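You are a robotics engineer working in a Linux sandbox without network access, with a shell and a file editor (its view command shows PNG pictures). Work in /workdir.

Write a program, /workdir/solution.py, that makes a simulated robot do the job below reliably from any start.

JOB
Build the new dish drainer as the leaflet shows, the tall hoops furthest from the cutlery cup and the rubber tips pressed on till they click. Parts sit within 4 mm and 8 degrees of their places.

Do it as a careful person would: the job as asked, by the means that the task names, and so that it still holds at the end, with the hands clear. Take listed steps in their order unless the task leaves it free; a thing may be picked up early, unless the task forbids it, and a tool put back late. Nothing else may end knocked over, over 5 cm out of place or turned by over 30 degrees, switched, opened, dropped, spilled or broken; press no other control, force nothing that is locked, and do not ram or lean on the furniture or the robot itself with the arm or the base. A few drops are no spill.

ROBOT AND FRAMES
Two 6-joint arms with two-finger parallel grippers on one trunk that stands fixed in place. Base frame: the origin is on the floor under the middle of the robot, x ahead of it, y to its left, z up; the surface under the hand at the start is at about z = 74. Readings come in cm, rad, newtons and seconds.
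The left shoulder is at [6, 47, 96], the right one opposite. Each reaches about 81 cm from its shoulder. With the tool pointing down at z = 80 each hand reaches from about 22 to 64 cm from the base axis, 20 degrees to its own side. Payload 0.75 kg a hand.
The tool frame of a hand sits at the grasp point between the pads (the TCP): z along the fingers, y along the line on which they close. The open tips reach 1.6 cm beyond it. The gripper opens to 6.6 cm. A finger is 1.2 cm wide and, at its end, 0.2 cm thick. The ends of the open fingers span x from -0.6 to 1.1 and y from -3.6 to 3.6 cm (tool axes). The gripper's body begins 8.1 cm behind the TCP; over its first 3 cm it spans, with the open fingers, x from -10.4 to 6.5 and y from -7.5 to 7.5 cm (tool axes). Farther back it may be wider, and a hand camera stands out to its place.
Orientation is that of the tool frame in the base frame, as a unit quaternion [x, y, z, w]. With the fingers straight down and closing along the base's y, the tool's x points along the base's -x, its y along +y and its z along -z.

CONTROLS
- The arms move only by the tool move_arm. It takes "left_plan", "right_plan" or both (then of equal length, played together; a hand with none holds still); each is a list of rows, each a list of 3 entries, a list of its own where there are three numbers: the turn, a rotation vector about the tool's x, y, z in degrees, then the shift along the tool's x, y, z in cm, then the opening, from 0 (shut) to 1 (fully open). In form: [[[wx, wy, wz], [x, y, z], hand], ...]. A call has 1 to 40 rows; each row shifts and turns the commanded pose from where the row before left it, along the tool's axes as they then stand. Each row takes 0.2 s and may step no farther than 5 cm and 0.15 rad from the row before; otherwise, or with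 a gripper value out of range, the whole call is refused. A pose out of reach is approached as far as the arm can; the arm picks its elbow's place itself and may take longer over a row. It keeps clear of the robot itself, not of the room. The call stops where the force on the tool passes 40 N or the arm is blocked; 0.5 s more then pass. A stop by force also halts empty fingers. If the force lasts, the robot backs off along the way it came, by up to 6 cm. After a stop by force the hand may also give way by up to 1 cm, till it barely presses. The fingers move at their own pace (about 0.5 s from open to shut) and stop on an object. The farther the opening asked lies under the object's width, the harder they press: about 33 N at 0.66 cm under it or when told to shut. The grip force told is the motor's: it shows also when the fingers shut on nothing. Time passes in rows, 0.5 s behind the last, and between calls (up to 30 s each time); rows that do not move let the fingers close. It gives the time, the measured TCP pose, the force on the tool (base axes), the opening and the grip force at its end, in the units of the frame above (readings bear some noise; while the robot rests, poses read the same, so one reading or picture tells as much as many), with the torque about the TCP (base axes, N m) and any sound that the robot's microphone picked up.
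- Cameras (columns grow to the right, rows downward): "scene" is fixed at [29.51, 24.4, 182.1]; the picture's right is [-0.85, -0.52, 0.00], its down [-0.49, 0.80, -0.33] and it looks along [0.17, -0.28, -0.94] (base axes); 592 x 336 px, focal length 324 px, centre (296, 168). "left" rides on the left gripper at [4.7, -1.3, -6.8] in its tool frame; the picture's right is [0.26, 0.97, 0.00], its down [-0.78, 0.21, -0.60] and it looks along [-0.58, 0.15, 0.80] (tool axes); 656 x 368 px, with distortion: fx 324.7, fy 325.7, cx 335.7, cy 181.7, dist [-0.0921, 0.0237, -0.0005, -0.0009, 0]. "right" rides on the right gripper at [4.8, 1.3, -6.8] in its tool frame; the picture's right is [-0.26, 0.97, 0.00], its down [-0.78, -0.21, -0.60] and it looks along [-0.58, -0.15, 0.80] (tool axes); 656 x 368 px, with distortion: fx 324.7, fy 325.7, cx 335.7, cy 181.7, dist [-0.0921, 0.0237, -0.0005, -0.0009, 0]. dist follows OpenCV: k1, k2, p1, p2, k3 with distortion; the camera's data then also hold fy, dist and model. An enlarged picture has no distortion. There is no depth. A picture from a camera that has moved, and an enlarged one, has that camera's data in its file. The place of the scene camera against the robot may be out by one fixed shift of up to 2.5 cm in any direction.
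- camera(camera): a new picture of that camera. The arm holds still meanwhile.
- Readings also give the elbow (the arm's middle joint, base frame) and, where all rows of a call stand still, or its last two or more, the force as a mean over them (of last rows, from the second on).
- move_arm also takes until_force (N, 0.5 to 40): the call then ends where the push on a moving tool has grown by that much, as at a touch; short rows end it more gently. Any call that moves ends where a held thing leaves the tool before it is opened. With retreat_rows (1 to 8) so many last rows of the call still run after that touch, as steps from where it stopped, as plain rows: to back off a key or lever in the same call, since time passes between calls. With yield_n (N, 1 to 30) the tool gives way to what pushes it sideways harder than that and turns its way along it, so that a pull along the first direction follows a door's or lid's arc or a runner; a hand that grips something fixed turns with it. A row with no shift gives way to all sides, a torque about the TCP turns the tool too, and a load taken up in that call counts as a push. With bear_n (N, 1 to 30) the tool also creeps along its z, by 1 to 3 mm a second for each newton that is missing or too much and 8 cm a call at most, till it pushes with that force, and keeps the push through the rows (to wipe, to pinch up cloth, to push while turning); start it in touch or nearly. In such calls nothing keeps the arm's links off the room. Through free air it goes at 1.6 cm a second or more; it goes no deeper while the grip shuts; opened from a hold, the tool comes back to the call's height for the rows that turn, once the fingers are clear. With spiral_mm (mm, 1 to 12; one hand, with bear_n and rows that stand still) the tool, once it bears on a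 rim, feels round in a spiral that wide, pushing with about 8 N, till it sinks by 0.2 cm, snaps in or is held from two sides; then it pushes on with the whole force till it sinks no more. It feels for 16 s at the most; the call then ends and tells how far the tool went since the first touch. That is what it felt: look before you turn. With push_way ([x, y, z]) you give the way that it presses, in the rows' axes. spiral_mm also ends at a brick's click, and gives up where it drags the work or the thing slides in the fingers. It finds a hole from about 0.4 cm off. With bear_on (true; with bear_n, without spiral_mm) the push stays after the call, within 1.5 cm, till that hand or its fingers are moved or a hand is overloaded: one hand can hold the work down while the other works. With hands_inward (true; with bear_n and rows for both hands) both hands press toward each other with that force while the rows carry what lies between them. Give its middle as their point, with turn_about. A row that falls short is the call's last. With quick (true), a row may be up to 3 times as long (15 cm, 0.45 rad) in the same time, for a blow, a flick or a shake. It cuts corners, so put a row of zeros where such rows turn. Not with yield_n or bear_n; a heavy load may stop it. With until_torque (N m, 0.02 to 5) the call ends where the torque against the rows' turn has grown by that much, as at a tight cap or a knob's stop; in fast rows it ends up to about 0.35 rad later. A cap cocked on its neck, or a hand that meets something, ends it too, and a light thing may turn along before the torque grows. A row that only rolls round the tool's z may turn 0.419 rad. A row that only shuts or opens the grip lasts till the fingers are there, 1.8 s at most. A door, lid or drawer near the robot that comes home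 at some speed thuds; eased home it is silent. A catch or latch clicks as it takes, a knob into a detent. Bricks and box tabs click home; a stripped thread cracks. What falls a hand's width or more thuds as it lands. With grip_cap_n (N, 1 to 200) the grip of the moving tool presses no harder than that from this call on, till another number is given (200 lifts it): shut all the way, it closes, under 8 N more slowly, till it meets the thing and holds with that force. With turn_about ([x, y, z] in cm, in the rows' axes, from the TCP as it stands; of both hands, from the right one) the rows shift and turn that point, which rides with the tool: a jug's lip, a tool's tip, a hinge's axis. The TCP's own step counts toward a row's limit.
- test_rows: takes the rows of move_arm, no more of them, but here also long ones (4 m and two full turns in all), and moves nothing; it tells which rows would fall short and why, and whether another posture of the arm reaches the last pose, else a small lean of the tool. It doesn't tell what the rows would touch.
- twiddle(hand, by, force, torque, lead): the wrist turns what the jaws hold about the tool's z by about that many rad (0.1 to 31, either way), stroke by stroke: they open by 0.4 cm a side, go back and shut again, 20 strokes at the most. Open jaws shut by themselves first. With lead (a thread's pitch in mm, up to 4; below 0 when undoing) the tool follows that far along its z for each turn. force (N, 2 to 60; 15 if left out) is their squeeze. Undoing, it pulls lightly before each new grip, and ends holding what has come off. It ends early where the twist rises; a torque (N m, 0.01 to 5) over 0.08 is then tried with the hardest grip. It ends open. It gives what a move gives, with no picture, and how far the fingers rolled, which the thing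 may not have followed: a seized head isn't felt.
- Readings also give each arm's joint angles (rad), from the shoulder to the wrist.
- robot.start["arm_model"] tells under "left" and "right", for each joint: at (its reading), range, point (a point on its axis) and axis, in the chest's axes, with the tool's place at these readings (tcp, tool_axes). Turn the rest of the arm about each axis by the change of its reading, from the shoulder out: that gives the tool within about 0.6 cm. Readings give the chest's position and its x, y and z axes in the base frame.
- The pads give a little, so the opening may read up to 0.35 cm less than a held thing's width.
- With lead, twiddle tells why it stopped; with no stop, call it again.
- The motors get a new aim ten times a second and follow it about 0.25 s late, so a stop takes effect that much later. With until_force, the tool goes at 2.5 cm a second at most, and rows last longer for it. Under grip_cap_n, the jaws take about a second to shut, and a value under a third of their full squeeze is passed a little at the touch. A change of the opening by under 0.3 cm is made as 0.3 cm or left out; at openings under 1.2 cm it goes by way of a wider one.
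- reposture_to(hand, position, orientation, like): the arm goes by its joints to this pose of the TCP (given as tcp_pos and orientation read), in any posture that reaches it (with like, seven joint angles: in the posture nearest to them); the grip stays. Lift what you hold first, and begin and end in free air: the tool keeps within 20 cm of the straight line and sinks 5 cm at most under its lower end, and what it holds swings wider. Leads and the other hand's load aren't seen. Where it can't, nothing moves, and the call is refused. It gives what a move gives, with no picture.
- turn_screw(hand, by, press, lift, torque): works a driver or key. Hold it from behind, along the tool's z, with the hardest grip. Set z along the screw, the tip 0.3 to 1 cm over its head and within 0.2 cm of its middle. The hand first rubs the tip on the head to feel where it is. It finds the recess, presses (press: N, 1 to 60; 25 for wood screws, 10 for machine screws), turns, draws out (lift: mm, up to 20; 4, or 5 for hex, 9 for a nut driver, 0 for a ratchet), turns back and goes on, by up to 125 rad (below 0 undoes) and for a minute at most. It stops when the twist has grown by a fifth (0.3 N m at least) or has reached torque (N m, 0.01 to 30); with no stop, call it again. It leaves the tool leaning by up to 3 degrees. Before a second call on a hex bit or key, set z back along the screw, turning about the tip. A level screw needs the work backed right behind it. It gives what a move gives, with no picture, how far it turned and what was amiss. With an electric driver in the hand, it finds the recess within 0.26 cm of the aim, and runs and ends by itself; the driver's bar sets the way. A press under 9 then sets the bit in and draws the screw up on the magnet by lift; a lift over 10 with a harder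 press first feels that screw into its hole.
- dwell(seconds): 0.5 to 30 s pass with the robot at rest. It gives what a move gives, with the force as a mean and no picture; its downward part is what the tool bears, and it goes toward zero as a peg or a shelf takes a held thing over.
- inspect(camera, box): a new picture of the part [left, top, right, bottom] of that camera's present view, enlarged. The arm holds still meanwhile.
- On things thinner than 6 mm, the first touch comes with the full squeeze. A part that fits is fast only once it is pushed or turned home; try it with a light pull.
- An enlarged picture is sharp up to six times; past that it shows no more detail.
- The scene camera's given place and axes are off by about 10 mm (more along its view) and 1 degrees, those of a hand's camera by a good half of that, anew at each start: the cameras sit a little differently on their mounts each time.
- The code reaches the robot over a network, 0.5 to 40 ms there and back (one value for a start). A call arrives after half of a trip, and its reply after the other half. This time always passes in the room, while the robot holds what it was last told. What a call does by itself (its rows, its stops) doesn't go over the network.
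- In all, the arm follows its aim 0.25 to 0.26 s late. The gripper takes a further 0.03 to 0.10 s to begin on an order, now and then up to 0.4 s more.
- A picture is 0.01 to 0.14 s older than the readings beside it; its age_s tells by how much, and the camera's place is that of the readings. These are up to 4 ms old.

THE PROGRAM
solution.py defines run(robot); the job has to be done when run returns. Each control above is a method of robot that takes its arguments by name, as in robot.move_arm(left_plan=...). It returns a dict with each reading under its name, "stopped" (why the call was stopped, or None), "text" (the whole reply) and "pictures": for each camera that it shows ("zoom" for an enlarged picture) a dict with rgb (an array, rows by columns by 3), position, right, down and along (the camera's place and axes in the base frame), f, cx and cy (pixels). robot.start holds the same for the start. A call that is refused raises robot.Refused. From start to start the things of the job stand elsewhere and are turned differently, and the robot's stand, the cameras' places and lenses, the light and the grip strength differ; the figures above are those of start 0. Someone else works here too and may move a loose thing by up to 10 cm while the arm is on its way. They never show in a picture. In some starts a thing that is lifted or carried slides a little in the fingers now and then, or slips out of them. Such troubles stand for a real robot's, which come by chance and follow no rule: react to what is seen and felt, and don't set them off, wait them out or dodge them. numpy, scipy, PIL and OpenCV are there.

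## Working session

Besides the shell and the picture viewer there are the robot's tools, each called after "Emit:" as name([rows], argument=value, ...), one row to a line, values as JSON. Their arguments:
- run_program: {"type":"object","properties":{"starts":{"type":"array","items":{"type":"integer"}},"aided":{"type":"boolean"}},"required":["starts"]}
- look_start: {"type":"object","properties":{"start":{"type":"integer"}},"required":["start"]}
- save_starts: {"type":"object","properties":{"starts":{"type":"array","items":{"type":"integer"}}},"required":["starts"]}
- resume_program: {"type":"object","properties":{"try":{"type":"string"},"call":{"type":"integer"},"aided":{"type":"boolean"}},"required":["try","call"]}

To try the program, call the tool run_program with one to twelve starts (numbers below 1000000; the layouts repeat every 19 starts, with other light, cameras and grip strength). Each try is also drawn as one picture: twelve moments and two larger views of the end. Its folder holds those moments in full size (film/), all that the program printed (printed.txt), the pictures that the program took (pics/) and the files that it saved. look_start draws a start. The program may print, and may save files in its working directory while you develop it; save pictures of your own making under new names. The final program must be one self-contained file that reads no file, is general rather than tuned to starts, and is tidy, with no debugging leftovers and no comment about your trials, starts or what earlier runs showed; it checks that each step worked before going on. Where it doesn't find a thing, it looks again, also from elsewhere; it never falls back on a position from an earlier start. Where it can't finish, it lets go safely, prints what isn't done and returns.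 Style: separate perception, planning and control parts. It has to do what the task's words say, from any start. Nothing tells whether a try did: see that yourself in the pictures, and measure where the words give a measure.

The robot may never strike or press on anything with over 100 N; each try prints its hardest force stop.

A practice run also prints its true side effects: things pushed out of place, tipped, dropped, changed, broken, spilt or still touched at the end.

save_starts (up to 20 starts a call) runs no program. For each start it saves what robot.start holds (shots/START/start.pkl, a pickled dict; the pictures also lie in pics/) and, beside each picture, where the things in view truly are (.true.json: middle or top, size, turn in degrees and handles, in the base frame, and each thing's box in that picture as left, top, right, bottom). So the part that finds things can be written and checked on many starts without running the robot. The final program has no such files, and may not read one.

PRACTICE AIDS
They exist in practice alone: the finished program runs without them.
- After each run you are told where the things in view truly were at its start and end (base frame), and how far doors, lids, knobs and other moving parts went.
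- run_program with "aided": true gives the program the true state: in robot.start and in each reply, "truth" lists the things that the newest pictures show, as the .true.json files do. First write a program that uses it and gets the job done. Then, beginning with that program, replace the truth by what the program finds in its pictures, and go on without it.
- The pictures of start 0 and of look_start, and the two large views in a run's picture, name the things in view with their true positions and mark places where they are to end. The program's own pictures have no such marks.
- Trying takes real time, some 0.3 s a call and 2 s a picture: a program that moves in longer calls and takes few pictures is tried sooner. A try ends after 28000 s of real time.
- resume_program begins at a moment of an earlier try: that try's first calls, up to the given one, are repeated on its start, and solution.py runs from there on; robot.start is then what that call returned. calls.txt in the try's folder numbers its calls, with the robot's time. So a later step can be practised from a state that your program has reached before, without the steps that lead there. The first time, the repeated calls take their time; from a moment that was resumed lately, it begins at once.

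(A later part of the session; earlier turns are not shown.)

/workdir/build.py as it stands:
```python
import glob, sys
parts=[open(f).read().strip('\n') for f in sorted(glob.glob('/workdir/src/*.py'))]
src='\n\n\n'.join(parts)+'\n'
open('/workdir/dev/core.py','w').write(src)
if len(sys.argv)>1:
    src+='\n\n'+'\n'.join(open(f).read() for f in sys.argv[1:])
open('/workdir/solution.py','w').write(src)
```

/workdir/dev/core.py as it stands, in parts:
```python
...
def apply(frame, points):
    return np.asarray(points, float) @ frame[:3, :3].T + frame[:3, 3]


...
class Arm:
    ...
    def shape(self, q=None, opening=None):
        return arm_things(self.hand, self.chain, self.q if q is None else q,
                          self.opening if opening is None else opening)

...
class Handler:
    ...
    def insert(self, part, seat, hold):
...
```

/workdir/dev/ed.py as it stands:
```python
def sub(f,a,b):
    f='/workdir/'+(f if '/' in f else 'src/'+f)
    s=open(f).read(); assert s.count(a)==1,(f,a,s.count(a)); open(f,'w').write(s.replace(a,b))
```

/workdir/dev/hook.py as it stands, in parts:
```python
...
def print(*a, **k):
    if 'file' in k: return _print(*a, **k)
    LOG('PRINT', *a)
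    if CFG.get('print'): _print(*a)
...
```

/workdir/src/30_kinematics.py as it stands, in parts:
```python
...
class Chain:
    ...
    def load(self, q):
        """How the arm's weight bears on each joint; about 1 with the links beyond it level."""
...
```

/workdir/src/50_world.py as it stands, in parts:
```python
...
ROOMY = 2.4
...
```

```bash
cd /workdir; cat src/30_kinematics.py; sed -n 1,40p src/72_mover.py; cat src/70_arm.py; python3 - <<'E'
import pickle,glob,numpy as np
s=pickle.load(open('shots/186/start.pkl','rb'))
for h in ('left','right'):
    m=s['arm_model'][h]; print(h, m['range'], m['at'])
print({k:v for k,v in s.items() if k.startswith(('left','right'))})
E
```

```text
# ======================================================================================
# Kinematics
# ======================================================================================
class Chain:
    """One arm's six joints: as the motors read them, and as they truly stand."""

    # How far the true arm may differ from the told one: joint offsets, shift and tilt of the base,
    # lengths of the upper arm and the forearm, and sag of four joints.
    SPREAD = np.r_[np.radians([2.0, 0.5, 0.5, 5.0, 1.5, 5.0]), [0.35] * 3, [0.008] * 2, [0.1] * 2, [0.005] * 4]

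    def __init__(self, hand, start):
        model = start["arm_model"][hand]
        used = [0, 1, 3, 4, 5, 6]
        points = np.array(model["point"])
        upper = points[3] - points[1]
        self.side = SIDE[hand]
        self.shoulder = np.round(np.array(start["chest position"]) + points[1], 1)
        self.upper = np.linalg.norm(upper)
        self.crank = np.arctan2(np.hypot(*upper[:2]), upper[2]) - model["at"][1]
        self.fore = round(np.linalg.norm(points[5] - points[3]), 1)
        self.hand = round(np.linalg.norm(model["tcp"] - points[5]), 1)
        self.limits = np.array(model["range"])[used]
        # The elbow is kept from swinging back to the trunk, and elbow and wrist from being stretched.
        self.limits[[0, 1, 2, 4], 0] = -0.9, -0.85, self.crank + 0.2, 0.2
        self.error = np.zeros(len(self.SPREAD))

    def frames(self, q, longer=(0.0, 0.0)):
        """Upper arm, forearm, wrist and tool frames at these angles; each has its z along the link."""
        s = self.side
        base = rot_z(s * q[0])
        upper = base @ rot_y(q[1] + self.crank)
        fore = base @ rot_y(q[1] + q[2])
        rolled = fore @ rot_z(s * q[3])
        wrist = rolled @ rot_y(q[4])
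        elbow_at = self.shoulder + upper[:, 2] * (self.upper + longer[0])
        wrist_at = elbow_at + fore[:, 2] * (self.fore + longer[1])
        return (pose(upper, self.shoulder), pose(rolled, elbow_at), pose(wrist, wrist_at),
                pose(wrist @ rot_z(s * q[5]), wrist_at + wrist[:, 2] * self.hand))

    def forward(self, q):
        return self.frames(q)[3]

    def solve(self, tools, longer=(0.0, 0.0)):
        """The elbow-up angles that give these tool poses; a pose that is too far gets a stretched arm."""
        upper, fore = self.upper + longer[0], self.fore + longer[1]
        wrist = tools[..., :3, 3] - self.hand * tools[..., :3, 2] - self.shoulder
        reach, height = np.hypot(wrist[..., 0], wrist[..., 1]), wrist[..., 2]
        bend = np.arccos(np.clip((reach ** 2 + height ** 2 - upper ** 2 - fore ** 2) / (2 * upper * fore), -1, 1))
        rise = np.arctan2(reach, height) - np.arctan2(fore * np.sin(bend), upper + fore * np.cos(bend))
        azimuth = np.arctan2(wrist[..., 1], wrist[..., 0])
        forearm = Rotation.from_euler("ZY", np.c_[np.ravel(azimuth), np.ravel(rise + bend)]).as_matrix()
        m = forearm.reshape(azimuth.shape + (3, 3)).swapaxes(-1, -2) @ tools[..., :3, :3]
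        return np.stack([self.side * azimuth, rise - self.crank, bend + self.crank,
                         self.side * np.arctan2(m[..., 1, 2], m[..., 0, 2]), np.arccos(np.clip(m[..., 2, 2], -1, 1)),
                         self.side * np.arctan2(m[..., 2, 1], -m[..., 2, 0])], axis=-1)

    def jacobian(self, q):
        """Shift (rows 0 to 2) and turn (rows 3 to 5) of the tool for each joint, in base axes."""
        upper, fore, wrist, tool = self.frames(q)
        joints = [(self.side * Z, upper), (upper[:3, 1], upper), (upper[:3, 1], fore),
                  (self.side * fore[:3, 2], wrist), (wrist[:3, 1], wrist), (self.side * wrist[:3, 2], wrist)]
        return np.array([np.r_[cross(axis, tool[:3, 3] - at[:3, 3]), axis] for axis, at in joints]).T

    def room(self, q):
        """How far these readings stay from the joints' stops and from stretched postures."""
        return np.minimum(q - self.limits[:, 0], self.limits[:, 1] - q).min(axis=-1)

    def load(self, q):
        """How the arm's weight bears on each joint; about 1 with the links beyond it level."""
        _, shoulder, elbow, roll, wrist, _ = q.T
        s, c = np.sin(shoulder + elbow), np.cos(shoulder + elbow)
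        hand = np.sin(wrist) * np.cos(roll) * c + np.cos(wrist) * s
        return np.array([0 * s, np.sin(shoulder + self.crank) + 0.7 * s + 0.15 * hand, s + 0.2 * hand,
                         -np.sin(wrist) * np.sin(roll) * s, np.cos(wrist) * np.cos(roll) * s + np.sin(wrist) * c,
                         0 * s]).T

    def _base(self):
        """How the arm's true base stands against the told one."""
        tilt = rot_x(self.error[9]) @ rot_y(self.error[10])
        return pose(tilt, self.shoulder + self.error[6:9] - tilt @ self.shoulder)

    def _sag(self, q):
        return np.array([0, *self.error[13:], 0]) * self.load(q)

    def tool(self, q):
        """The true tool pose at these readings."""
        return self._base() @ self.frames(q + self.error[:6] + self._sag(q), self.error[11:13])[3]

    def reach(self, tools):
        """The readings at which the tool truly has these poses, wherever they leave room."""
        q = self.solve(inverse(self._base()) @ tools, self.error[11:13]) - self.error[:6]
        return wrapped(q - self._sag(q))
# ======================================================================================
# Control: moving through free air
# ======================================================================================
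class Mover:
    """Takes the arms from place to place, clear of the things and of each other."""

    def __init__(self, world):
        self.world = world

    def withdraw(self, arm):
        """Takes an arm out from among the things: an empty hand first back along its fingers, then up and inward."""
        space = Space(self.world, arm)
        inward = unit(Z + unit(arm.chain.shoulder - arm.tool[:3, 3]))
        back = [] if self.world.held_by(arm) else [(0.9, -arm.tool[:3, 2], STAND_OFF)]
        for wanted, direction, most in [*back, (0.8 * ROOMY, Z, 17), (0.9, inward, 10)]:
            if space.clearance(arm.q, arm.opening) < wanted:
                with contextlib.suppress(OutOfReach):
                    arm.glide(space.way_out(arm.tool, direction, arm.opening, most=most), 7)

    def disentangle(self, arm):
        """Draws a held part away from things that it lies against or under, whichever way gains the most room."""
        space, ways = Space(self.world, arm), list(itertools.product(np.radians(range(0, 360, 30)), (1.65, 2.4)))
        for _ in range(3):
            if space.clearance(arm.q, arm.opening) < 0.5:
                ends = [space.way_out(arm.tool, bearing(*way), arm.opening, most=12) for way in ways]
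                arm.glide(max(ends, key=lambda tool: space.clearance(arm.chain.reach(tool), arm.opening)), 4)
                self.withdraw(arm)

    def travel(self, arm, q):
        """Goes to these readings. Tells whether there was a way."""
        if not arm.in_step:
            arm.synchronise()
        path = Route(Space(self.world, arm), arm.q, q, arm.opening).waypoints()
        if path is not None and abs(q - arm.q).max() > 0.002:
            arm.trim *= 0.3
            arm.follow(path, 0.7 if self.world.held_by(arm) else 1.0, pause=1, learn=0.5)
            arm.in_step &= bool(abs(arm.q - q).max() < 0.03)
        return path is not None

    def park(self, arm):
# ======================================================================================
# Control: one arm
# ======================================================================================
NO_FORCE = np.zeros(3)


class Arm:
    """Drives one arm by its joints, making up for their sag and friction."""

    SAG = np.array([0, 0.015, 0.010, 0.011, 0.007, 0])
    FRICTION = np.array([0.0045, 0.001, 0.0072, 0.0028, 0.0016, 0.0055])
    LOADED_FRICTION = np.array([0, 0.0095, 0, 0, 0, 0])
    STIFFNESS = 100 * np.array([120, 225, 200, 45, 70, 10])

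    def __init__(self, robot, hand):
        self.robot, self.hand, self.partner = robot, hand, None
        self.chain = Chain(hand, robot.start)
        self.camera = HandCamera(robot, hand, self.chain)
        self.read(robot.start)
        self.trim, self.way = np.zeros(6), np.zeros(6)
        self.aim, self.jaws, self.in_step = self.q, 1.0, False
        self.gripped, self.snaps = 0.0, 0

    def read(self, reply):
        """Takes the readings of both arms, since the idle one creeps."""
        self.reply = reply
        for arm in filter(None, (self, self.partner)):
            arm.q, arm.opening = joint_reading(reply, arm.hand, arm.chain), reply[arm.hand + "_opening"]

    @property
    def tool(self):
        return self.chain.tool(self.q)

    @property
    def emptied(self):
        """Whether what the jaws had gripped has gone."""
        return self.opening < 0.4 * self.gripped

    def shape(self, q=None, opening=None):
        return arm_things(self.hand, self.chain, self.q if q is None else q,
                          self.opening if opening is None else opening)

    def _aim_for(self, q, force=NO_FORCE):
        """The command that brings the joints to q, each coming the way it last went. If the tool is held up there,
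        the soft joints are bent so that it presses with this force."""
        load = self.chain.load(q)
        bend = force @ self.chain.jacobian(q)[:3] / self.STIFFNESS
        return q - self.SAG * load + self.way * (self.FRICTION + self.LOADED_FRICTION * abs(load)) + self.trim + bend

    def _rows(self, aim, pace):
        """Rows that take the command to these joint angles."""
        count = 1
        while True:
            poses = [self.chain.forward(self.aim + (aim - self.aim) * k / count) for k in range(count + 1)]
            steps = [inverse(a) @ b for a, b in zip(poses, poses[1:])]
            worst = max(np.max(np.divide(gap(np.eye(4), step), (4.8, 0.145))) for step in steps) / pace
            if worst <= 1:
                self.aim = aim
                return [[np.degrees(rotation_vector(step[:3, :3])).tolist(), step[:3, 3].tolist(), self.jaws]
                        for step in steps]
            count = max(count + 1, int(count * worst))

    def _still(self, count):
        return [[[0, 0, 0], [0, 0, 0], self.jaws]] * count

    def _play(self, rows):
        for first in range(0, len(rows), 40):
            self.read(self.robot.move_arm(**{self.hand + "_plan": rows[first:first + 40]}))
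            self.snaps += any(line.startswith("heard") and ("snap" in line or "click" in line)
                              for line in self.reply["text"].splitlines())
            if self.reply["stopped"] or "out of reach" in self.reply["text"]:
                self.way[:], self.aim, self.in_step = 0, self.q, False
                if self.reply["stopped"]:
                    raise Trouble(f"the {self.hand} arm was stopped: {self.reply['stopped']}")
                raise OutOfReach(f"the {self.hand} arm fell short")
            if self.emptied:
                raise Trouble(f"the {self.hand} hand has lost what it held")

    def synchronise(self):
        """Makes the robot's command the same as the one kept here. Needs free air."""
        self.trim[:] = 0
        self.aim = self._aim_for(self.q)
        tool = self.chain.forward(self.aim)
        try:
            self.read(self.robot.reposture_to(hand=self.hand, position=tool[:3, 3].tolist(),
                                              orientation=Rotation.from_matrix(tool[:3, :3]).as_quat().tolist(),
                                              like=np.insert(self.aim, 2, 0).tolist()))
            self.in_step = True
        except self.robot.Refused:
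            self.aim = self.q

    def follow(self, path, pace=1.0, pause=0, learn=0.0, force=NO_FORCE):
        """Goes through these joint readings, with pause rows of rest at each."""
        rows, last = [], self.q
        for q in path:
            self.way = np.clip((q - last) / 0.0015, -1, 1)
            rows += self._rows(self._aim_for(q, force), pace) + self._still(pause)
            last = q
        self._play(rows)
        self.trim = np.clip(self.trim + learn * (last - self.q), -0.02, 0.02)

    def glide(self, tool, speed=6.0, force=NO_FORCE):
        """Goes to this pose along a straight line."""
        start = self.tool
        count = int(max(np.divide(gap(start, tool), (1.0, 0.08)))) + 1
        path = self.chain.reach(np.array([between(start, tool, (k + 1) / count) for k in range(count)]))
        cramped = self.chain.room(path).min() < min(self.chain.room(self.q) - 0.02, -0.12)
        if cramped or abs(np.diff([self.q, *path], axis=0)).max() > 1:
            raise OutOfReach(f"the {self.hand} arm cannot go straight there")
        self.follow(path, speed / 24, force=force)

    def miss(self, tool, points):
        """By how much these points of the tool would have to move for it to be at this pose."""
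        return apply(tool, points) - apply(self.tool, points)

    def settle(self, tool, points, tolerance, tries=6):
        """Brings these points of the tool within tolerance of their places. Gives the miss that is left."""
        for attempt in range(tries + 1):
            miss = np.linalg.norm(self.miss(tool, points) * (1, 1, 0.4), axis=1).max()
            if miss < tolerance or attempt == tries:
                return miss
            self.follow([self.chain.reach(tool)], learn=0.5)

    def bear(self, q, force, direction=-Z):
        """Makes the tool, held up at readings q, press in this direction with this force."""
        self._play(self._rows(self._aim_for(q, force * direction), 0.15))

    def relax(self):
        """Takes the strain out of the joints, so that the tool neither presses nor creeps."""
        self.way[:] = 0
        self.bear(self.q, 0)

    def set_jaws(self, opening):
        """Opens or shuts the jaws to this width."""
        jaws = float(np.clip(opening / FULL_OPENING, 0, 1))
        if jaws != self.jaws:
            self.jaws, self.gripped = jaws, 0.0
            self._play(self._still(1))

    def grip(self):
        """Shuts the jaws, and gives the width at which they stop."""
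        self.set_jaws(0)
        self.gripped = self.opening
        return self.gripped

    def feel(self):
        """Stands still for a moment, so that the jaws follow what they hold."""
        self.read(self.robot.dwell(seconds=1.0))


def both_arms(robot):
    arms = {hand: Arm(robot, hand) for hand in HANDS}
    for hand, arm in arms.items():
        arm.partner = arms[OTHER[hand]]
    return arms
left [[-3.05433, 3.05433], [-1.81514, 1.22173], [0.0, 0.0], [0.03491, 3.10669], [-3.05433, 3.05433], [-1.8326, 2.19911], [-3.05433, 3.05433]] [-0.78557, 0.04241, 0.0, 1.71252, -0.00192, 1.41441, -0.784]
right [[-3.05433, 3.05433], [-1.81514, 1.22173], [0.0, 0.0], [0.03491, 3.10669], [-3.05433, 3.05433], [-1.8326, 2.19911], [-3.05433, 3.05433]] [0.62256, 0.32027, 0.0, 1.40185, 0.00017, 1.4399, 0.61558]
{'left_tcp_pos': [31.53, 72.61, 100.24], 'left_orientation': [-0.001, 1.0, -0.01, -0.01], 'left_contact_force': [0.5, 0.1, -0.4], 'left_torque': [0.04, 0.0, -0.02], 'left_opening': 6.59, 'left_gripper_force': 0.0, 'left_joint angles': [-0.785, 0.042, 0.0, 1.712, -0.002, 1.414, -0.784], 'left_elbow': [11.13, 52.09, 125.71], 'right_tcp_pos': [42.04, -21.13, 98.1], 'right_orientation': [-0.004, 1.0, -0.006, -0.008], 'right_contact_force': [-0.5, 0.3, -1.1], 'right_torque': [0.0, 0.01, 0.03], 'right_opening': 6.59, 'right_gripper_force': 0.0, 'right_joint angles': [0.623, 0.319, 0.0, 1.401, 0.0, 1.44, 0.616], 'right_elbow': [18.3, -38.2, 122.58]}
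```

```bash
cd /workdir; cat src/50_world.py; ls shots | wc -l; ls shots | tr '\n' ' '
```

```text
# ======================================================================================
# Planning: what is where, and free ways through it
# ======================================================================================
ROOMY = 2.4
OVER_THE_TABLE = Body([("deck", block((20, -80, 0), (90, 80, TABLE_Z + 13.5)))])


def travel_cost(start, end):
    return np.sum(abs(end - start) * [1, 1, 1, 0.5, 0.5, 0.3], axis=-1)


class Part:
    """One part of the kit: loose, held by an arm, or placed on the deck or on another part, its carrier."""

    def __init__(self, world, kind, frame):
        self.world, self.kind, self.body = world, kind, kind.body
        self.holder, self.grasp, self.placed, self.carrier = None, None, False, None
        self.relative, self.home, self.mishaps = frame, frame, 0

    @property
    def base(self):
        if self.placed:
            return self.carrier.pose if self.carrier else self.world.deck
        return self.holder.tool if self.holder else np.eye(4)

    @property
    def pose(self):
        return self.base @ self.relative

    @pose.setter
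    def pose(self, frame):
        self.relative = inverse(self.base) @ frame

    def pass_to(self, holder, grasp=None, seat=None):
        frame = self.pose
        self.holder, self.grasp, self.placed = holder, grasp, seat is not None
        self.carrier = seat.base.part if seat and seat.base else None
        self.pose = frame


class World:
    """The arms, the deck and the parts. Until it is surveyed, anything may stand anywhere on the table."""

    def __init__(self, arms):
        self.arms, self.parts = arms, []
        self.table, self.deck, self.leaflet = TABLE_Z, None, None
        self.surveyed = False

    def held_by(self, arm):
        return next((part for part in self.parts if part.holder is arm), None)

    def seat_pose(self, seat):
        return (seat.base.part.pose if seat.base else self.deck) @ seat.relative

    def things(self, without=()):
        """The (body, pose) pairs of the parts and the deck's fittings."""
        parts = [(part.body, part.pose) for part in self.parts
                 if part not in without and not (part.carrier and part.carrier in without)]
        return parts + [(DECK, self.deck)] * (self.deck is not None and DECK not in without)

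    def robot_in_view(self, arm, q):
        """What of the robot may show in this arm's camera when it stands at readings q."""
        return [(finger_body(arm.opening), arm.chain.tool(q)), (PLATFORM, np.eye(4)), *arm.partner.shape()]


class Space:
    """What one arm, and the part that it may carry, has to keep clear of."""

    # Room to be left in addition by the three links, the palm, the fingers and a carried part.
    EXTRA = (1.2, 1.2, 0.8, 0.6, 0.0, 0.0)

    def __init__(self, world, arm, without=(), others=None, loaded=True):
        self.arm, self.floor, held = arm, world.table + TRAY_FLOOR, world.held_by(arm)
        self.carried = (held.body, held.relative) if held and loaded else None
        others = arm.partner.shape() if others is None else others
        things = [*world.things([*without, held]), *others, (PLATFORM_EDGE, np.eye(4))]
        self.clouds = [apply(frame, body.cloud) for body, frame in things]
        self.lows = np.array([cloud.min(axis=0) for cloud in self.clouds])
        self.highs = np.array([cloud.max(axis=0) for cloud in self.clouds])
        solids = [(body, np.eye(4)) for body in [PLATFORM, TRUNK] + [OVER_THE_TABLE] * (not world.surveyed)]
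        anchor = world.deck if world.leaflet is None else world.leaflet
        solids += [(DECK_PLATE, world.deck), (LEAFLET, anchor)] * (anchor is not None)
        self.solids = [(body, inverse(frame)) for body, frame in solids]
        self.walls = (-57, 57) if anchor is None else np.clip(anchor[1, 3] + np.array([-60, 60]), [-62, 57], [-57, 62])

    def clearance(self, q, opening, enough=ROOMY):
        things = self.arm.shape(q, opening)
        if self.carried:
            things.append((self.carried[0], things[-1][1] @ self.carried[1]))
        placed = [apply(frame, body.corners) for body, frame in things]
        folded = 3 * (things[1][0].distances(apply(inverse(things[1][1]), placed[3])).min() - 0.4)
        ends, across = np.vstack(placed[2:]), np.vstack(placed[1:])[:, 1]
        spare = np.repeat(np.subtract(0.7, 2 * np.array(self.EXTRA[2:len(placed)])), list(map(len, placed[2:])))
        least = min(enough, folded, (ends[:, 2] - self.floor + spare).min(),
                    across.min() - self.walls[0], self.walls[1] - across.max(),
                    *((body.distances(apply(back, ends)) + spare).min() for body, back in self.solids))
        for (body, frame), corners, extra in zip(things, placed, self.EXTRA):
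            near = np.all((self.lows < corners.max(axis=0) + least + extra)
                          & (self.highs > corners.min(axis=0) - least - extra), axis=1)
            if least > 0 and near.any():
                points = np.vstack([self.clouds[k] for k in np.nonzero(near)[0]])
                least = body.clearance(frame, points, least + extra) - extra
        return least

    def roomy(self, q, opening):
        return self.clearance(q, opening) > ROOMY - 0.01

    def way_out(self, tool, direction, opening, least=0.0, most=17.0):
        """The nearest pose in this direction that is roomy, or else the roomiest that can be reached along it."""
        chain, best = self.arm.chain, (-np.inf, tool)
        last = chain.reach(tool)
        tightest = min(self.clearance(last, opening), 0.6) - 0.4
        for distance in np.arange(least, most + 0.1):
            there = shifted(tool, direction * distance)
            q = chain.reach(there)
            if chain.room(q) < min(chain.room(last), -0.03) or abs(q - last).max() > 0.8:
                break
            last, clearance = q, self.clearance(q, opening)
            if clearance > best[0] - 0.02:
                best = (clearance, there)
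            if not tightest < clearance < ROOMY - 0.01:
                break
        return best[1]


class Route:
    """A way through a space. It keeps about as clear as its ends are; where an end is tight, it soon gains room."""

    def __init__(self, space, start, end, opening):
        self.space, self.ends, self.opening = space, np.array([start, end]), opening
        self.margins = np.array([0.85 * space.clearance(q, opening) - 0.05 for q in self.ends])
        self.wanted = max(self.margins.min(), 0.5)

    @staticmethod
    def _sweep(start, end):
        """About how far the hand goes between these readings."""
        return np.sum(abs(end - start) * [60, 60, 50, 25, 30, 13], axis=-1)

    def _free(self, q):
        need = min(self.wanted, *self.margins + 0.1 * self._sweep(self.ends, q))
        return self.space.clearance(q, self.opening, need + 0.01) >= need

    def _passable(self, start, end):
        count = int(self._sweep(start, end) / max(1.7 * self.wanted, 1.2)) + 1
        shares = sorted(np.arange(1, count + 1) / count, key=lambda share: abs(share - 0.5))
        return all(self._free(start + (end - start) * share) for share in shares)

    def _shortened(self, path):
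        """The waypoints after the first, without those that can be skipped."""
        k = next(k for k in range(len(path) - 1, 0, -1) if k == 1 or self._passable(path[0], path[k]))
        return [path[k]] + (self._shortened(path[k:]) if k + 1 < len(path) else [])

    def waypoints(self):
        """The straight way if it is free. Otherwise ways are grown from both ends till they meet."""
        if self._passable(*self.ends):
            return [self.ends[1]]
        random, trees = np.random.default_rng(0), [[[end]] for end in self.ends]
        for attempt in range(500):
            own, other = trees[attempt % 2], trees[1 - attempt % 2]
            branch = own[random.integers(len(own))]
            q = branch[-1] + random.normal(size=6) * [0.2, 0.15, 0.25, 0.15, 0.25, 0.2] * min(attempt / 20, 1)
            q += random.uniform(0, 0.3) * (other[0][0] - branch[-1]) - random.uniform(0, 0.25) * np.eye(6)[1]
            if self.space.arm.chain.room(q) > 0 and self._free(q) and self._passable(branch[-1], q):
                own.append([*branch, q])
                nearest = min(other, key=lambda twig: travel_cost(q, twig[-1]))
                if self._passable(q, nearest[-1]):
                    path = own[-1] + nearest[::-1]
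                    return self._shortened(path[::-1] if attempt % 2 else path)
        return None
20
0 1 10 11 12 13 14 15 16 17 18 186 2 3 4 5 6 7 8 9 
```

View /workdir/runs/051_start186/film.png

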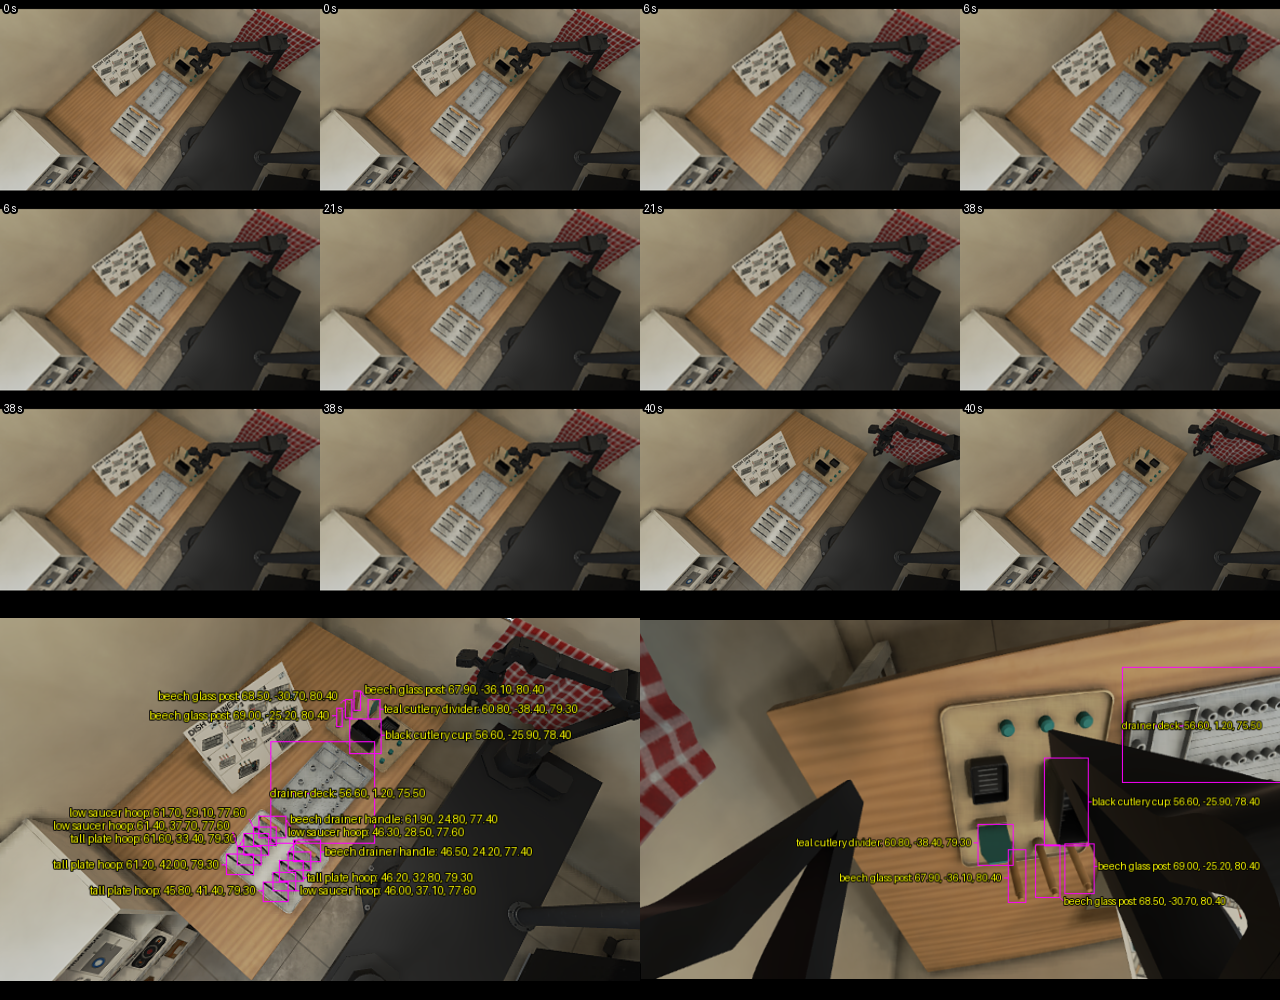

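Emit:
save_starts(starts=[500,501,502,503,504,505,506,507,508,509,510,511,512,513,514,515,516,517,518,519])

```text
shots/500: start.pkl, pics/000_scene.true.json, pics/000_right.true.json, pics/000_left.true.json
shots/501: start.pkl, pics/000_scene.true.json, pics/000_right.true.json, pics/000_left.true.json
shots/502: start.pkl, pics/000_scene.true.json, pics/000_right.true.json, pics/000_left.true.json
shots/503: start.pkl, pics/000_scene.true.json, pics/000_right.true.json, pics/000_left.true.json
shots/504: start.pkl, pics/000_scene.true.json, pics/000_right.true.json, pics/000_left.true.json
shots/505: start.pkl, pics/000_scene.true.json, pics/000_right.true.json, pics/000_left.true.json
shots/506: start.pkl, pics/000_scene.true.json, pics/000_right.true.json, pics/000_left.true.json
shots/507: start.pkl, pics/000_scene.true.json, pics/000_right.true.json, pics/000_left.true.json
shots/508: start.pkl, pics/000_scene.true.json, pics/000_right.true.json, pics/000_left.true.json
shots/509: start.pkl, pics/000_scene.true.json, pics/000_right.true.json, pics/000_left.true.json
shots/510: start.pkl, pics/000_scene.true.json, pics/000_right.true.json, pics/000_left.true.json
shots/511: start.pkl, pics/000_scene.true.json, pics/000_right.true.json, pics/000_left.true.json
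shots/512: start.pkl, pics/000_scene.true.json, pics/000_right.true.json, pics/000_left.true.json
shots/513: start.pkl, pics/000_scene.true.json, pics/000_right.true.json, pics/000_left.true.json
shots/514: start.pkl, pics/000_scene.true.json, pics/000_right.true.json, pics/000_left.true.json
shots/515: start.pkl, pics/000_scene.true.json, pics/000_right.true.json, pics/000_left.true.json
shots/516: start.pkl, pics/000_scene.true.json, pics/000_right.true.json, pics/000_left.true.json
shots/517: start.pkl, pics/000_scene.true.json, pics/000_right.true.json, pics/000_left.true.json
shots/518: start.pkl, pics/000_scene.true.json, pics/000_right.true.json, pics/000_left.true.json
shots/519: start.pkl, pics/000_scene.true.json, pics/000_right.true.json, pics/000_left.true.json
```

Emit:
save_starts(starts=[520,521,522,523,524,525,526,527,528,529,530,531,532,533,534,535,536,537,538,539])

```text
shots/520: start.pkl, pics/000_scene.true.json, pics/000_right.true.json, pics/000_left.true.json
shots/521: start.pkl, pics/000_scene.true.json, pics/000_right.true.json, pics/000_left.true.json
shots/522: start.pkl, pics/000_scene.true.json, pics/000_right.true.json, pics/000_left.true.json
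shots/523: start.pkl, pics/000_scene.true.json, pics/000_right.true.json, pics/000_left.true.json
shots/524: start.pkl, pics/000_scene.true.json, pics/000_right.true.json, pics/000_left.true.json
shots/525: start.pkl, pics/000_scene.true.json, pics/000_right.true.json, pics/000_left.true.json
shots/526: start.pkl, pics/000_scene.true.json, pics/000_right.true.json, pics/000_left.true.json
shots/527: start.pkl, pics/000_scene.true.json, pics/000_right.true.json, pics/000_left.true.json
shots/528: start.pkl, pics/000_scene.true.json, pics/000_right.true.json, pics/000_left.true.json
shots/529: start.pkl, pics/000_scene.true.json, pics/000_right.true.json, pics/000_left.true.json
shots/530: start.pkl, pics/000_scene.true.json, pics/000_right.true.json, pics/000_left.true.json
shots/531: start.pkl, pics/000_scene.true.json, pics/000_right.true.json, pics/000_left.true.json
shots/532: start.pkl, pics/000_scene.true.json, pics/000_right.true.json, pics/000_left.true.json
shots/533: start.pkl, pics/000_scene.true.json, pics/000_right.true.json, pics/000_left.true.json
shots/534: start.pkl, pics/000_scene.true.json, pics/000_right.true.json, pics/000_left.true.json
shots/535: start.pkl, pics/000_scene.true.json, pics/000_right.true.json, pics/000_left.true.json
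shots/536: start.pkl, pics/000_scene.true.json, pics/000_right.true.json, pics/000_left.true.json
shots/537: start.pkl, pics/000_scene.true.json, pics/000_right.true.json, pics/000_left.true.json
shots/538: start.pkl, pics/000_scene.true.json, pics/000_right.true.json, pics/000_left.true.json
shots/539: start.pkl, pics/000_scene.true.json, pics/000_right.true.json, pics/000_left.true.json
```

Emit:
save_starts(starts=[540,541,542,543,544,545,546,547,548,549,550,551,552,553,554,555,556,557,558,559])

```text
shots/540: start.pkl, pics/000_scene.true.json, pics/000_right.true.json, pics/000_left.true.json
shots/541: start.pkl, pics/000_scene.true.json, pics/000_right.true.json, pics/000_left.true.json
shots/542: start.pkl, pics/000_scene.true.json, pics/000_right.true.json, pics/000_left.true.json
shots/543: start.pkl, pics/000_scene.true.json, pics/000_right.true.json, pics/000_left.true.json
shots/544: start.pkl, pics/000_scene.true.json, pics/000_right.true.json, pics/000_left.true.json
shots/545: start.pkl, pics/000_scene.true.json, pics/000_right.true.json, pics/000_left.true.json
shots/546: start.pkl, pics/000_scene.true.json, pics/000_right.true.json, pics/000_left.true.json
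shots/547: start.pkl, pics/000_scene.true.json, pics/000_right.true.json, pics/000_left.true.json
shots/548: start.pkl, pics/000_scene.true.json, pics/000_right.true.json, pics/000_left.true.json
shots/549: start.pkl, pics/000_scene.true.json, pics/000_right.true.json, pics/000_left.true.json
shots/550: start.pkl, pics/000_scene.true.json, pics/000_right.true.json, pics/000_left.true.json
shots/551: start.pkl, pics/000_scene.true.json, pics/000_right.true.json, pics/000_left.true.json
shots/552: start.pkl, pics/000_scene.true.json, pics/000_right.true.json, pics/000_left.true.json
shots/553: start.pkl, pics/000_scene.true.json, pics/000_right.true.json, pics/000_left.true.json
shots/554: start.pkl, pics/000_scene.true.json, pics/000_right.true.json, pics/000_left.true.json
shots/555: start.pkl, pics/000_scene.true.json, pics/000_right.true.json, pics/000_left.true.json
shots/556: start.pkl, pics/000_scene.true.json, pics/000_right.true.json, pics/000_left.true.json
shots/557: start.pkl, pics/000_scene.true.json, pics/000_right.true.json, pics/000_left.true.json
shots/558: start.pkl, pics/000_scene.true.json, pics/000_right.true.json, pics/000_left.true.json
shots/559: start.pkl, pics/000_scene.true.json, pics/000_right.true.json, pics/000_left.true.json
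```

```bash
cd /workdir; python3 - <<'E'
import pickle,glob,numpy as np,os
rows=[]
for d in sorted(os.listdir('shots'),key=int):
    s=pickle.load(open(f'shots/{d}/start.pkl','rb'))
    print(d,int(d)%19,s['left_tcp_pos'],s['right_tcp_pos'],np.round(s['left_joint angles'],1)[[0,1,3,5]],np.round(s['right_joint angles'],1)[[0,1,3,5]])
E
```

```text
0 0 [34.64, 6.84, 101.24] [39.35, -29.36, 104.19] [1.  0.5 1.  1.7] [0.5 0.1 1.5 1.5]
1 1 [32.36, 14.38, 101.4] [27.66, -8.28, 104.82] [0.9 0.2 1.4 1.5] [1.1 0.3 1.2 1.7]
2 2 [35.13, 22.68, 103.59] [27.87, -7.44, 105.18] [0.7 0.1 1.6 1.5] [1.1 0.3 1.1 1.7]
3 3 [38.58, 15.82, 97.95] [30.39, -18.05, 107.56] [0.8 0.3 1.4 1.4] [0.9 0.1 1.4 1.7]
4 4 [37.0, 19.54, 101.59] [27.08, -10.01, 106.92] [0.7 0.2 1.5 1.5] [1.1 0.2 1.2 1.7]
5 5 [33.61, 10.82, 99.57] [33.21, -11.85, 101.03] [0.9 0.4 1.3 1.5] [0.9 0.3 1.3 1.5]
6 6 [32.95, 12.71, 98.47] [33.35, -11.37, 99.4] [0.9 0.3 1.4 1.4] [0.9 0.3 1.3 1.5]
7 7 [31.24, 16.72, 104.42] [27.86, -7.4, 103.77] [0.9 0.1 1.5 1.6] [1.1 0.3 1.2 1.6]
8 8 [32.43, 14.0, 98.69] [42.56, -25.81, 97.74] [0.9 0.2 1.5 1.4] [0.5 0.3 1.5 1.4]
9 9 [28.25, 6.35, 107.04] [38.71, -27.72, 101.1] [1.1 0.4 1.  1.8] [0.5 0.1 1.6 1.5]
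10 10 [27.95, 7.56, 104.83] [42.02, -23.64, 98.93] [1.1 0.3 1.1 1.7] [0.6 0.3 1.4 1.4]
11 11 [36.99, 19.35, 100.84] [31.96, -15.01, 104.2] [0.7 0.2 1.5 1.5] [0.9 0.2 1.4 1.6]
12 12 [31.88, 15.42, 105.36] [33.32, -11.68, 105.13] [0.9 0.2 1.4 1.6] [0.9 0.3 1.2 1.7]
13 13 [32.33, 14.46, 105.65] [32.28, -14.27, 99.39] [0.9 0.2 1.3 1.6] [0.9 0.2 1.5 1.4]
14 14 [32.85, 13.2, 101.53] [32.3, -14.3, 104.54] [0.9 0.3 1.4 1.5] [0.9 0.2 1.3 1.6]
15 15 [30.77, 17.5, 106.6] [32.71, -13.26, 98.84] [0.9 0.1 1.4 1.6] [0.9 0.3 1.5 1.4]
16 16 [28.4, 5.66, 106.35] [40.0, -20.1, 99.58] [1.1 0.4 0.9 1.8] [0.7 0.3 1.4 1.5]
17 17 [34.02, 9.72, 102.08] [33.46, -25.12, 102.92] [0.9 0.4 1.1 1.6] [ 0.7 -0.   1.7  1.5]
18 18 [30.62, 17.9, 107.9] [34.02, -9.13, 98.36] [0.9 0.1 1.4 1.7] [0.9 0.4 1.2 1.5]
186 15 [31.53, 72.61, 100.24] [42.04, -21.13, 98.1] [-0.8  0.   1.7  1.4] [0.6 0.3 1.4 1.4]
500 6 [32.68, 13.49, 104.13] [37.94, -17.27, 99.74] [0.9 0.3 1.3 1.6] [0.7 0.3 1.4 1.5]
501 7 [36.42, 20.45, 97.54] [34.73, -5.42, 101.28] [0.7 0.2 1.6 1.4] [1.  0.6 0.9 1.7]
502 8 [31.81, 15.44, 103.24] [30.53, -17.96, 107.32] [0.9 0.2 1.4 1.6] [0.9 0.1 1.4 1.7]
503 9 [35.03, 4.22, 101.23] [43.28, -37.43, 107.56] [1.  0.6 0.8 1.7] [0.3 0.1 1.4 1.7]
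504 10 [32.05, 15.03, 103.05] [36.87, -19.59, 101.92] [0.9 0.2 1.4 1.6] [0.7 0.2 1.5 1.5]
505 11 [36.21, 20.89, 104.51] [33.0, -12.44, 99.62] [0.7 0.2 1.4 1.6] [0.9 0.3 1.4 1.5]
506 12 [33.17, 12.35, 102.85] [36.03, -21.21, 105.09] [0.9 0.3 1.3 1.6] [0.7 0.1 1.4 1.6]
507 13 [32.27, 14.53, 100.76] [33.41, -11.26, 103.44] [0.9 0.2 1.5 1.5] [0.9 0.3 1.2 1.6]
508 14 [34.01, 9.68, 99.94] [31.76, -15.49, 102.19] [0.9 0.4 1.2 1.5] [0.9 0.2 1.5 1.5]
509 15 [33.25, 12.05, 105.3] [26.04, -12.64, 107.88] [0.9 0.3 1.2 1.7] [1.  0.2 1.3 1.7]
510 16 [33.59, 11.03, 102.12] [44.07, -29.46, 97.67] [0.9 0.3 1.2 1.6] [0.4 0.2 1.5 1.4]
511 17 [33.71, 10.74, 101.61] [37.17, -19.07, 101.44] [0.9 0.4 1.2 1.6] [0.7 0.2 1.4 1.5]
512 18 [40.14, 25.12, 103.33] [32.67, -13.34, 100.73] [0.6 0.2 1.4 1.6] [0.9 0.3 1.4 1.5]
513 0 [27.96, 7.41, 104.53] [41.91, -31.98, 105.58] [1.1 0.3 1.1 1.7] [0.4 0.1 1.4 1.6]
514 1 [36.8, 19.8, 100.94] [34.09, -8.9, 99.94] [0.7 0.2 1.5 1.5] [0.9 0.4 1.2 1.6]
515 2 [44.47, 33.2, 102.63] [28.22, -5.9, 104.12] [0.3 0.2 1.4 1.5] [1.1 0.4 1.1 1.7]
516 3 [33.45, 11.29, 99.65] [32.9, -12.77, 103.07] [0.9 0.3 1.3 1.5] [0.9 0.3 1.3 1.6]
517 4 [26.27, 12.35, 107.46] [33.03, -12.31, 100.42] [1.  0.2 1.3 1.7] [0.9 0.3 1.4 1.5]
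518 5 [32.35, 14.3, 103.03] [31.21, -16.66, 108.38] [0.9 0.2 1.4 1.6] [0.9 0.1 1.3 1.7]
519 6 [36.04, 21.11, 98.68] [31.8, -15.43, 103.6] [0.7 0.2 1.6 1.4] [0.9 0.2 1.4 1.6]
520 7 [36.96, 19.46, 97.6] [33.66, -10.28, 101.89] [0.7 0.2 1.6 1.4] [0.9 0.4 1.2 1.6]
521 8 [26.33, 12.09, 107.78] [26.07, -12.68, 108.37] [1.  0.2 1.3 1.7] [1.  0.2 1.3 1.7]
522 9 [37.61, 64.81, 103.55] [44.34, -40.04, 107.04] [-0.5  0.   1.6  1.5] [0.2 0.1 1.4 1.7]
523 10 [33.21, 12.1, 98.3] [26.6, -11.39, 108.01] [0.9 0.3 1.4 1.4] [1.  0.2 1.2 1.7]
524 11 [36.77, 19.86, 102.11] [33.23, -11.76, 100.6] [0.7 0.2 1.5 1.5] [0.9 0.3 1.3 1.5]
525 12 [26.01, 12.9, 107.69] [36.93, -19.48, 103.24] [1.  0.1 1.3 1.7] [0.7 0.2 1.4 1.6]
526 13 [35.5, 22.19, 105.01] [27.3, -9.37, 106.19] [0.7 0.1 1.5 1.6] [1.1 0.3 1.2 1.7]
527 14 [32.49, 14.1, 105.4] [36.6, -20.0, 97.36] [0.9 0.2 1.3 1.6] [0.7 0.2 1.6 1.4]
528 15 [31.75, 15.68, 106.24] [26.8, -10.83, 107.32] [0.9 0.2 1.3 1.6] [1.  0.2 1.2 1.7]
529 16 [34.31, 8.43, 102.71] [35.1, -22.59, 98.68] [0.9 0.4 1.  1.7] [0.7 0.1 1.7 1.4]
530 17 [28.51, 5.28, 108.07] [44.45, -31.36, 102.83] [1.1 0.5 0.8 1.9] [0.4 0.2 1.4 1.5]
531 18 [32.05, 15.12, 103.87] [33.92, -9.42, 99.03] [0.9 0.2 1.4 1.6] [0.9 0.4 1.2 1.5]
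532 0 [27.3, 9.66, 105.8] [40.87, -26.39, 102.38] [1.1 0.3 1.2 1.7] [0.5 0.2 1.5 1.5]
533 1 [33.12, 12.43, 105.35] [32.05, -14.82, 102.05] [0.9 0.3 1.2 1.7] [0.9 0.2 1.4 1.5]
534 2 [35.05, 22.81, 107.62] [34.91, -4.25, 102.84] [0.7 0.1 1.4 1.7] [1.  0.6 0.7 1.8]
535 3 [33.02, 12.53, 99.46] [38.24, -16.43, 98.36] [0.9 0.3 1.4 1.5] [0.8 0.3 1.4 1.5]
536 4 [39.91, 24.66, 97.67] [27.35, -9.19, 105.3] [0.6 0.2 1.6 1.4] [1.1 0.3 1.2 1.7]
537 5 [32.35, 14.27, 103.47] [32.73, -13.19, 101.35] [0.9 0.2 1.4 1.6] [0.9 0.3 1.4 1.5]
538 6 [32.6, 13.67, 99.76] [31.94, -15.09, 103.36] [0.9 0.3 1.4 1.5] [0.9 0.2 1.4 1.6]
539 7 [36.28, 20.72, 98.06] [33.43, -11.06, 99.61] [0.7 0.2 1.6 1.4] [0.9 0.3 1.3 1.5]
540 8 [33.7, 10.52, 98.95] [35.83, -21.57, 102.17] [0.9 0.4 1.3 1.5] [0.7 0.1 1.5 1.5]
541 9 [28.21, 6.44, 106.9] [37.75, -27.69, 106.57] [1.1 0.4 1.  1.8] [0.5 0.1 1.5 1.6]
542 10 [33.37, 11.63, 100.63] [32.51, -13.68, 100.52] [0.9 0.3 1.3 1.5] [0.9 0.2 1.4 1.5]
543 11 [32.65, 13.49, 99.29] [33.92, -9.45, 102.34] [0.9 0.3 1.4 1.5] [0.9 0.4 1.1 1.6]
544 12 [33.84, 10.3, 101.42] [31.5, -16.03, 104.0] [0.9 0.4 1.2 1.6] [0.9 0.2 1.4 1.6]
545 13 [44.22, 26.39, 99.0] [33.69, -10.48, 104.27] [0.5 0.3 1.4 1.5] [0.9 0.4 1.1 1.7]
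546 14 [33.23, 12.24, 103.59] [32.72, -13.26, 104.38] [0.9 0.3 1.2 1.6] [0.9 0.3 1.3 1.6]
547 15 [33.17, 12.22, 103.5] [32.41, -14.04, 99.04] [0.9 0.3 1.2 1.6] [0.9 0.2 1.5 1.4]
548 16 [27.87, 7.9, 104.61] [35.65, -21.77, 102.36] [1.1 0.3 1.2 1.7] [0.7 0.1 1.5 1.5]
549 17 [27.52, 9.18, 106.07] [34.93, -22.96, 101.33] [1.1 0.3 1.2 1.7] [0.7 0.1 1.6 1.4]
550 18 [32.63, 13.66, 99.1] [33.78, -10.07, 99.91] [0.9 0.3 1.5 1.4] [0.9 0.4 1.2 1.5]
551 0 [34.79, 5.8, 100.53] [33.77, -24.69, 107.94] [1.  0.6 0.9 1.7] [0.7 0.  1.5 1.7]
552 1 [31.5, 16.22, 107.78] [26.14, -12.46, 107.61] [0.9 0.2 1.3 1.7] [1.  0.2 1.3 1.7]
553 2 [41.54, 28.08, 97.37] [33.87, -9.69, 103.13] [0.5 0.2 1.6 1.4] [0.9 0.4 1.1 1.7]
554 3 [33.44, 11.28, 97.98] [32.03, -14.78, 100.76] [0.9 0.3 1.4 1.4] [0.9 0.2 1.5 1.5]
555 4 [30.97, 17.26, 106.25] [26.57, -11.28, 107.03] [0.9 0.1 1.4 1.6] [1.  0.2 1.3 1.7]
556 5 [32.29, 14.52, 106.37] [27.24, -9.67, 106.58] [0.9 0.2 1.3 1.7] [1.1 0.3 1.2 1.7]
557 6 [37.21, 18.9, 99.91] [33.02, -12.36, 99.15] [0.7 0.2 1.5 1.5] [0.9 0.3 1.4 1.5]
558 7 [35.04, 22.85, 101.83] [34.05, -8.83, 100.0] [0.7 0.1 1.6 1.5] [0.9 0.4 1.2 1.6]
559 8 [27.45, 9.18, 107.71] [39.05, -14.61, 97.53] [1.1 0.3 1.1 1.7] [0.8 0.4 1.3 1.5]
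```

```bash
cd /workdir; python3 - <<'E'
import sys; sys.path.insert(0,'dev')
from ed import sub
sub('src/50_world.py','''        self.walls = (-57, 57) if anchor is None else np.clip(anchor[1, 3] + np.array([-60, 60]), [-62, 57], [-57, 62])
''','''        if anchor is None:
            # Walls may stand close beside the shoulders, though not where the arm is now.
            across = np.vstack([apply(frame, body.corners) for body, frame in arm.shape()[1:]])[:, 1]
            self.walls = min(-57, across.min() - ROOMY), max(57, across.max() + ROOMY)
        else:
            self.walls = np.clip(anchor[1, 3] + np.array([-60, 60]), [-62, 57], [-57, 62])
''')
E
python3 build.py; sed -n 1,60p dev/rob.py; sed -n 1,75p src/74_inspector.py
```

```text
"""offline plans with random arm errors and the drawing policy"""
from sim import *
def play2(n,seed):
    job=layout(n); w=job.world; r=np.random.default_rng(seed); out=[]
    for a in w.arms.values():
        a.chain.error[:6]=r.normal(size=6)*np.radians([1.2,.3,.3,3,1.8,3]); a.chain.error[6:9]=r.normal(size=3)*.25
        a.q=a.chain.reach(pose(axes(-Z,Y),[30,-40*SIDE[a.hand],108]))
    S=pose(None,[*r.normal(size=2)*.6,0]); w.deck=w.leaflet=S@w.deck
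    for p in w.parts: p.pose=S@p.pose
    home={a:a.q for a in w.arms.values()}
    for seat in job.seats:
        txt=''
        for k in range(9):
            part,plan=job.choose(seat)
            if (seat.kind is DISH or not plan.way) and (d:=job.overreach(seat)):
                try: hold_on_deck(w,w.arms['right'])
                except Trouble: txt+='!'
                d-=.3; w.deck=shifted(w.deck@LEDGE_PLACE,-d*w.deck[:3,1])@pose(rot_z(-.03*d))@inverse(LEDGE_PLACE); txt+='D'; continue
            if not plan.way or (part.holder and plan.way=='insert'):
                txt+='' if plan.way else 'FAIL'
                part.pass_to(None,seat=seat); part.pose=w.seat_pose(seat); seat.part=part; break
            if not part.holder: txt+='%.0f'%plan.cost; h=plan.first; part.pose=h.frame
            elif plan.way=='rest':
                txt+='r'; part.pass_to(None); part.pose=plan.second.frame; continue
            else: h=plan.second; txt+='p'; part.pose=h.frame
            part.pass_to(None); h.arm.q=h.arm.chain.reach(h.frame@h.grasp.frame); part.pass_to(h.arm,h.grasp)
        else: txt+='LOOP'; break
        for a in home: a.q=home[a]
        out.append(txt)
    return out
for a in sys.argv[2:]:
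    for seed in eval(sys.argv[1]):
        t=time.time(); o=play2(int(a),seed*100+int(a)); print(a,seed,*o,'%.0fs'%(time.time()-t),flush=True)
# ======================================================================================
# Control: looking
# ======================================================================================
def resting(part):
    """The subject for a part that no hand holds."""
    frame, turn = part.pose, 0.04 if part.kind.turns == 2 else 1e-3
    hidden = part.kind.depth + 0.1 if part.placed and part.kind is not TIP else holder_height(part.kind)
    capped = part.kind is POST and any(other.carrier is part for other in part.world.parts)
    return Subject(part.body, frame, frame, (0.04, 0.04, turn, 0.15, 0.15, 1e-3 if capped else 0.3),
                   0 if fallen(frame) else frame[2, 3] + hidden)


class Inspector:
    """Moves the hands' cameras to good places and brings the world up to date from what they show."""

    GOOD, FAIR = 0.65, 0.4

    def __init__(self, world, mover):
        self.world, self.mover, self.sights = world, mover, Sights(world)
        self.losses = collections.Counter()

    def _snap(self, arm, subject=None):
        if subject:
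            reach = subject.body.box + np.sign(subject.body.box - subject.body.middle)
            view = arm.camera.zoom(apply(subject.guess, reach), arm.q)
        else:
            view = arm.camera.whole()
        view.blockers = self.world.robot_in_view(arm, view.q)
        return view

    def _free(self, arm):
        self.mover.withdraw(arm)
        arm.set_jaws(FULL_OPENING)

    def _visit(self, arm, ranked):
        """Goes to the best of these postures to which there is a way. Gives what is known after a look from there."""
        return next((known for q, known in ranked[:5] if self.mover.travel(arm, q)), None)

    def _sight_deck(self, calibration, arm, count):
        """Takes pictures till the arm has so many sightings of the deck. Tells whether they all fit together."""
        world = self.world
        for attempt in range(45):
            if calibration.count(arm.hand) >= count or calibration.misfits >= 3:
                break
            found = bool(calibration.sightings) and attempt % 8 < 7
            middle = calibration.deck[:3, 3] if found else np.array([46, 0, world.table])
            steepest, scatter = (1.0, 6) if found else (0.6, 3 + attempt / 2)
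            postures = self.sights.around(arm, middle + [-2, 0, 2], (21, 35), steepest, 10, scatter)
            with contextlib.suppress(Trouble):
                if self._visit(arm, [(q, True) for q in itertools.islice(postures, 5)]):
                    if calibration.add(arm.camera.whole(), middle):
                        world.table, world.deck = calibration.table, calibration.deck
        self.mover.park(arm)
        return calibration.misfits < 3 and calibration.count(arm.hand) >= count / 2

    def calibrate(self):
        """Finds the deck, and fits both arms and their cameras to pictures of it. Begins anew if it gets moved."""
        world, earliest = self.world, []
        for _ in range(4):
            calibration = Calibration({hand: arm.camera for hand, arm in world.arms.items()})
            done = all(self._sight_deck(calibration, world.arms[hand], count)
                       for hand, count in [("left", 10), ("right", 16), ("left", 16)])
            earliest = earliest if len(earliest) > 2 else calibration.sightings[:3]
            if done:
                world.leaflet = calibration.deck_as_seen(earliest)
                return
        raise Trouble("the deck was not found")

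    def seek(self, arms, low, high, count=6):
        """A search over this box, made of new pictures from these arms, or None if they cannot look there."""
        points = np.array(list(itertools.product(*np.linspace(0.9 * low + 0.1 * high, 0.1 * low + 0.9 * high, 5).T)))
        known, views = np.zeros((len(points), 3, 3)), []
        for arm in arms:
            self._free(arm)
            for _ in range(count // len(arms)):
```

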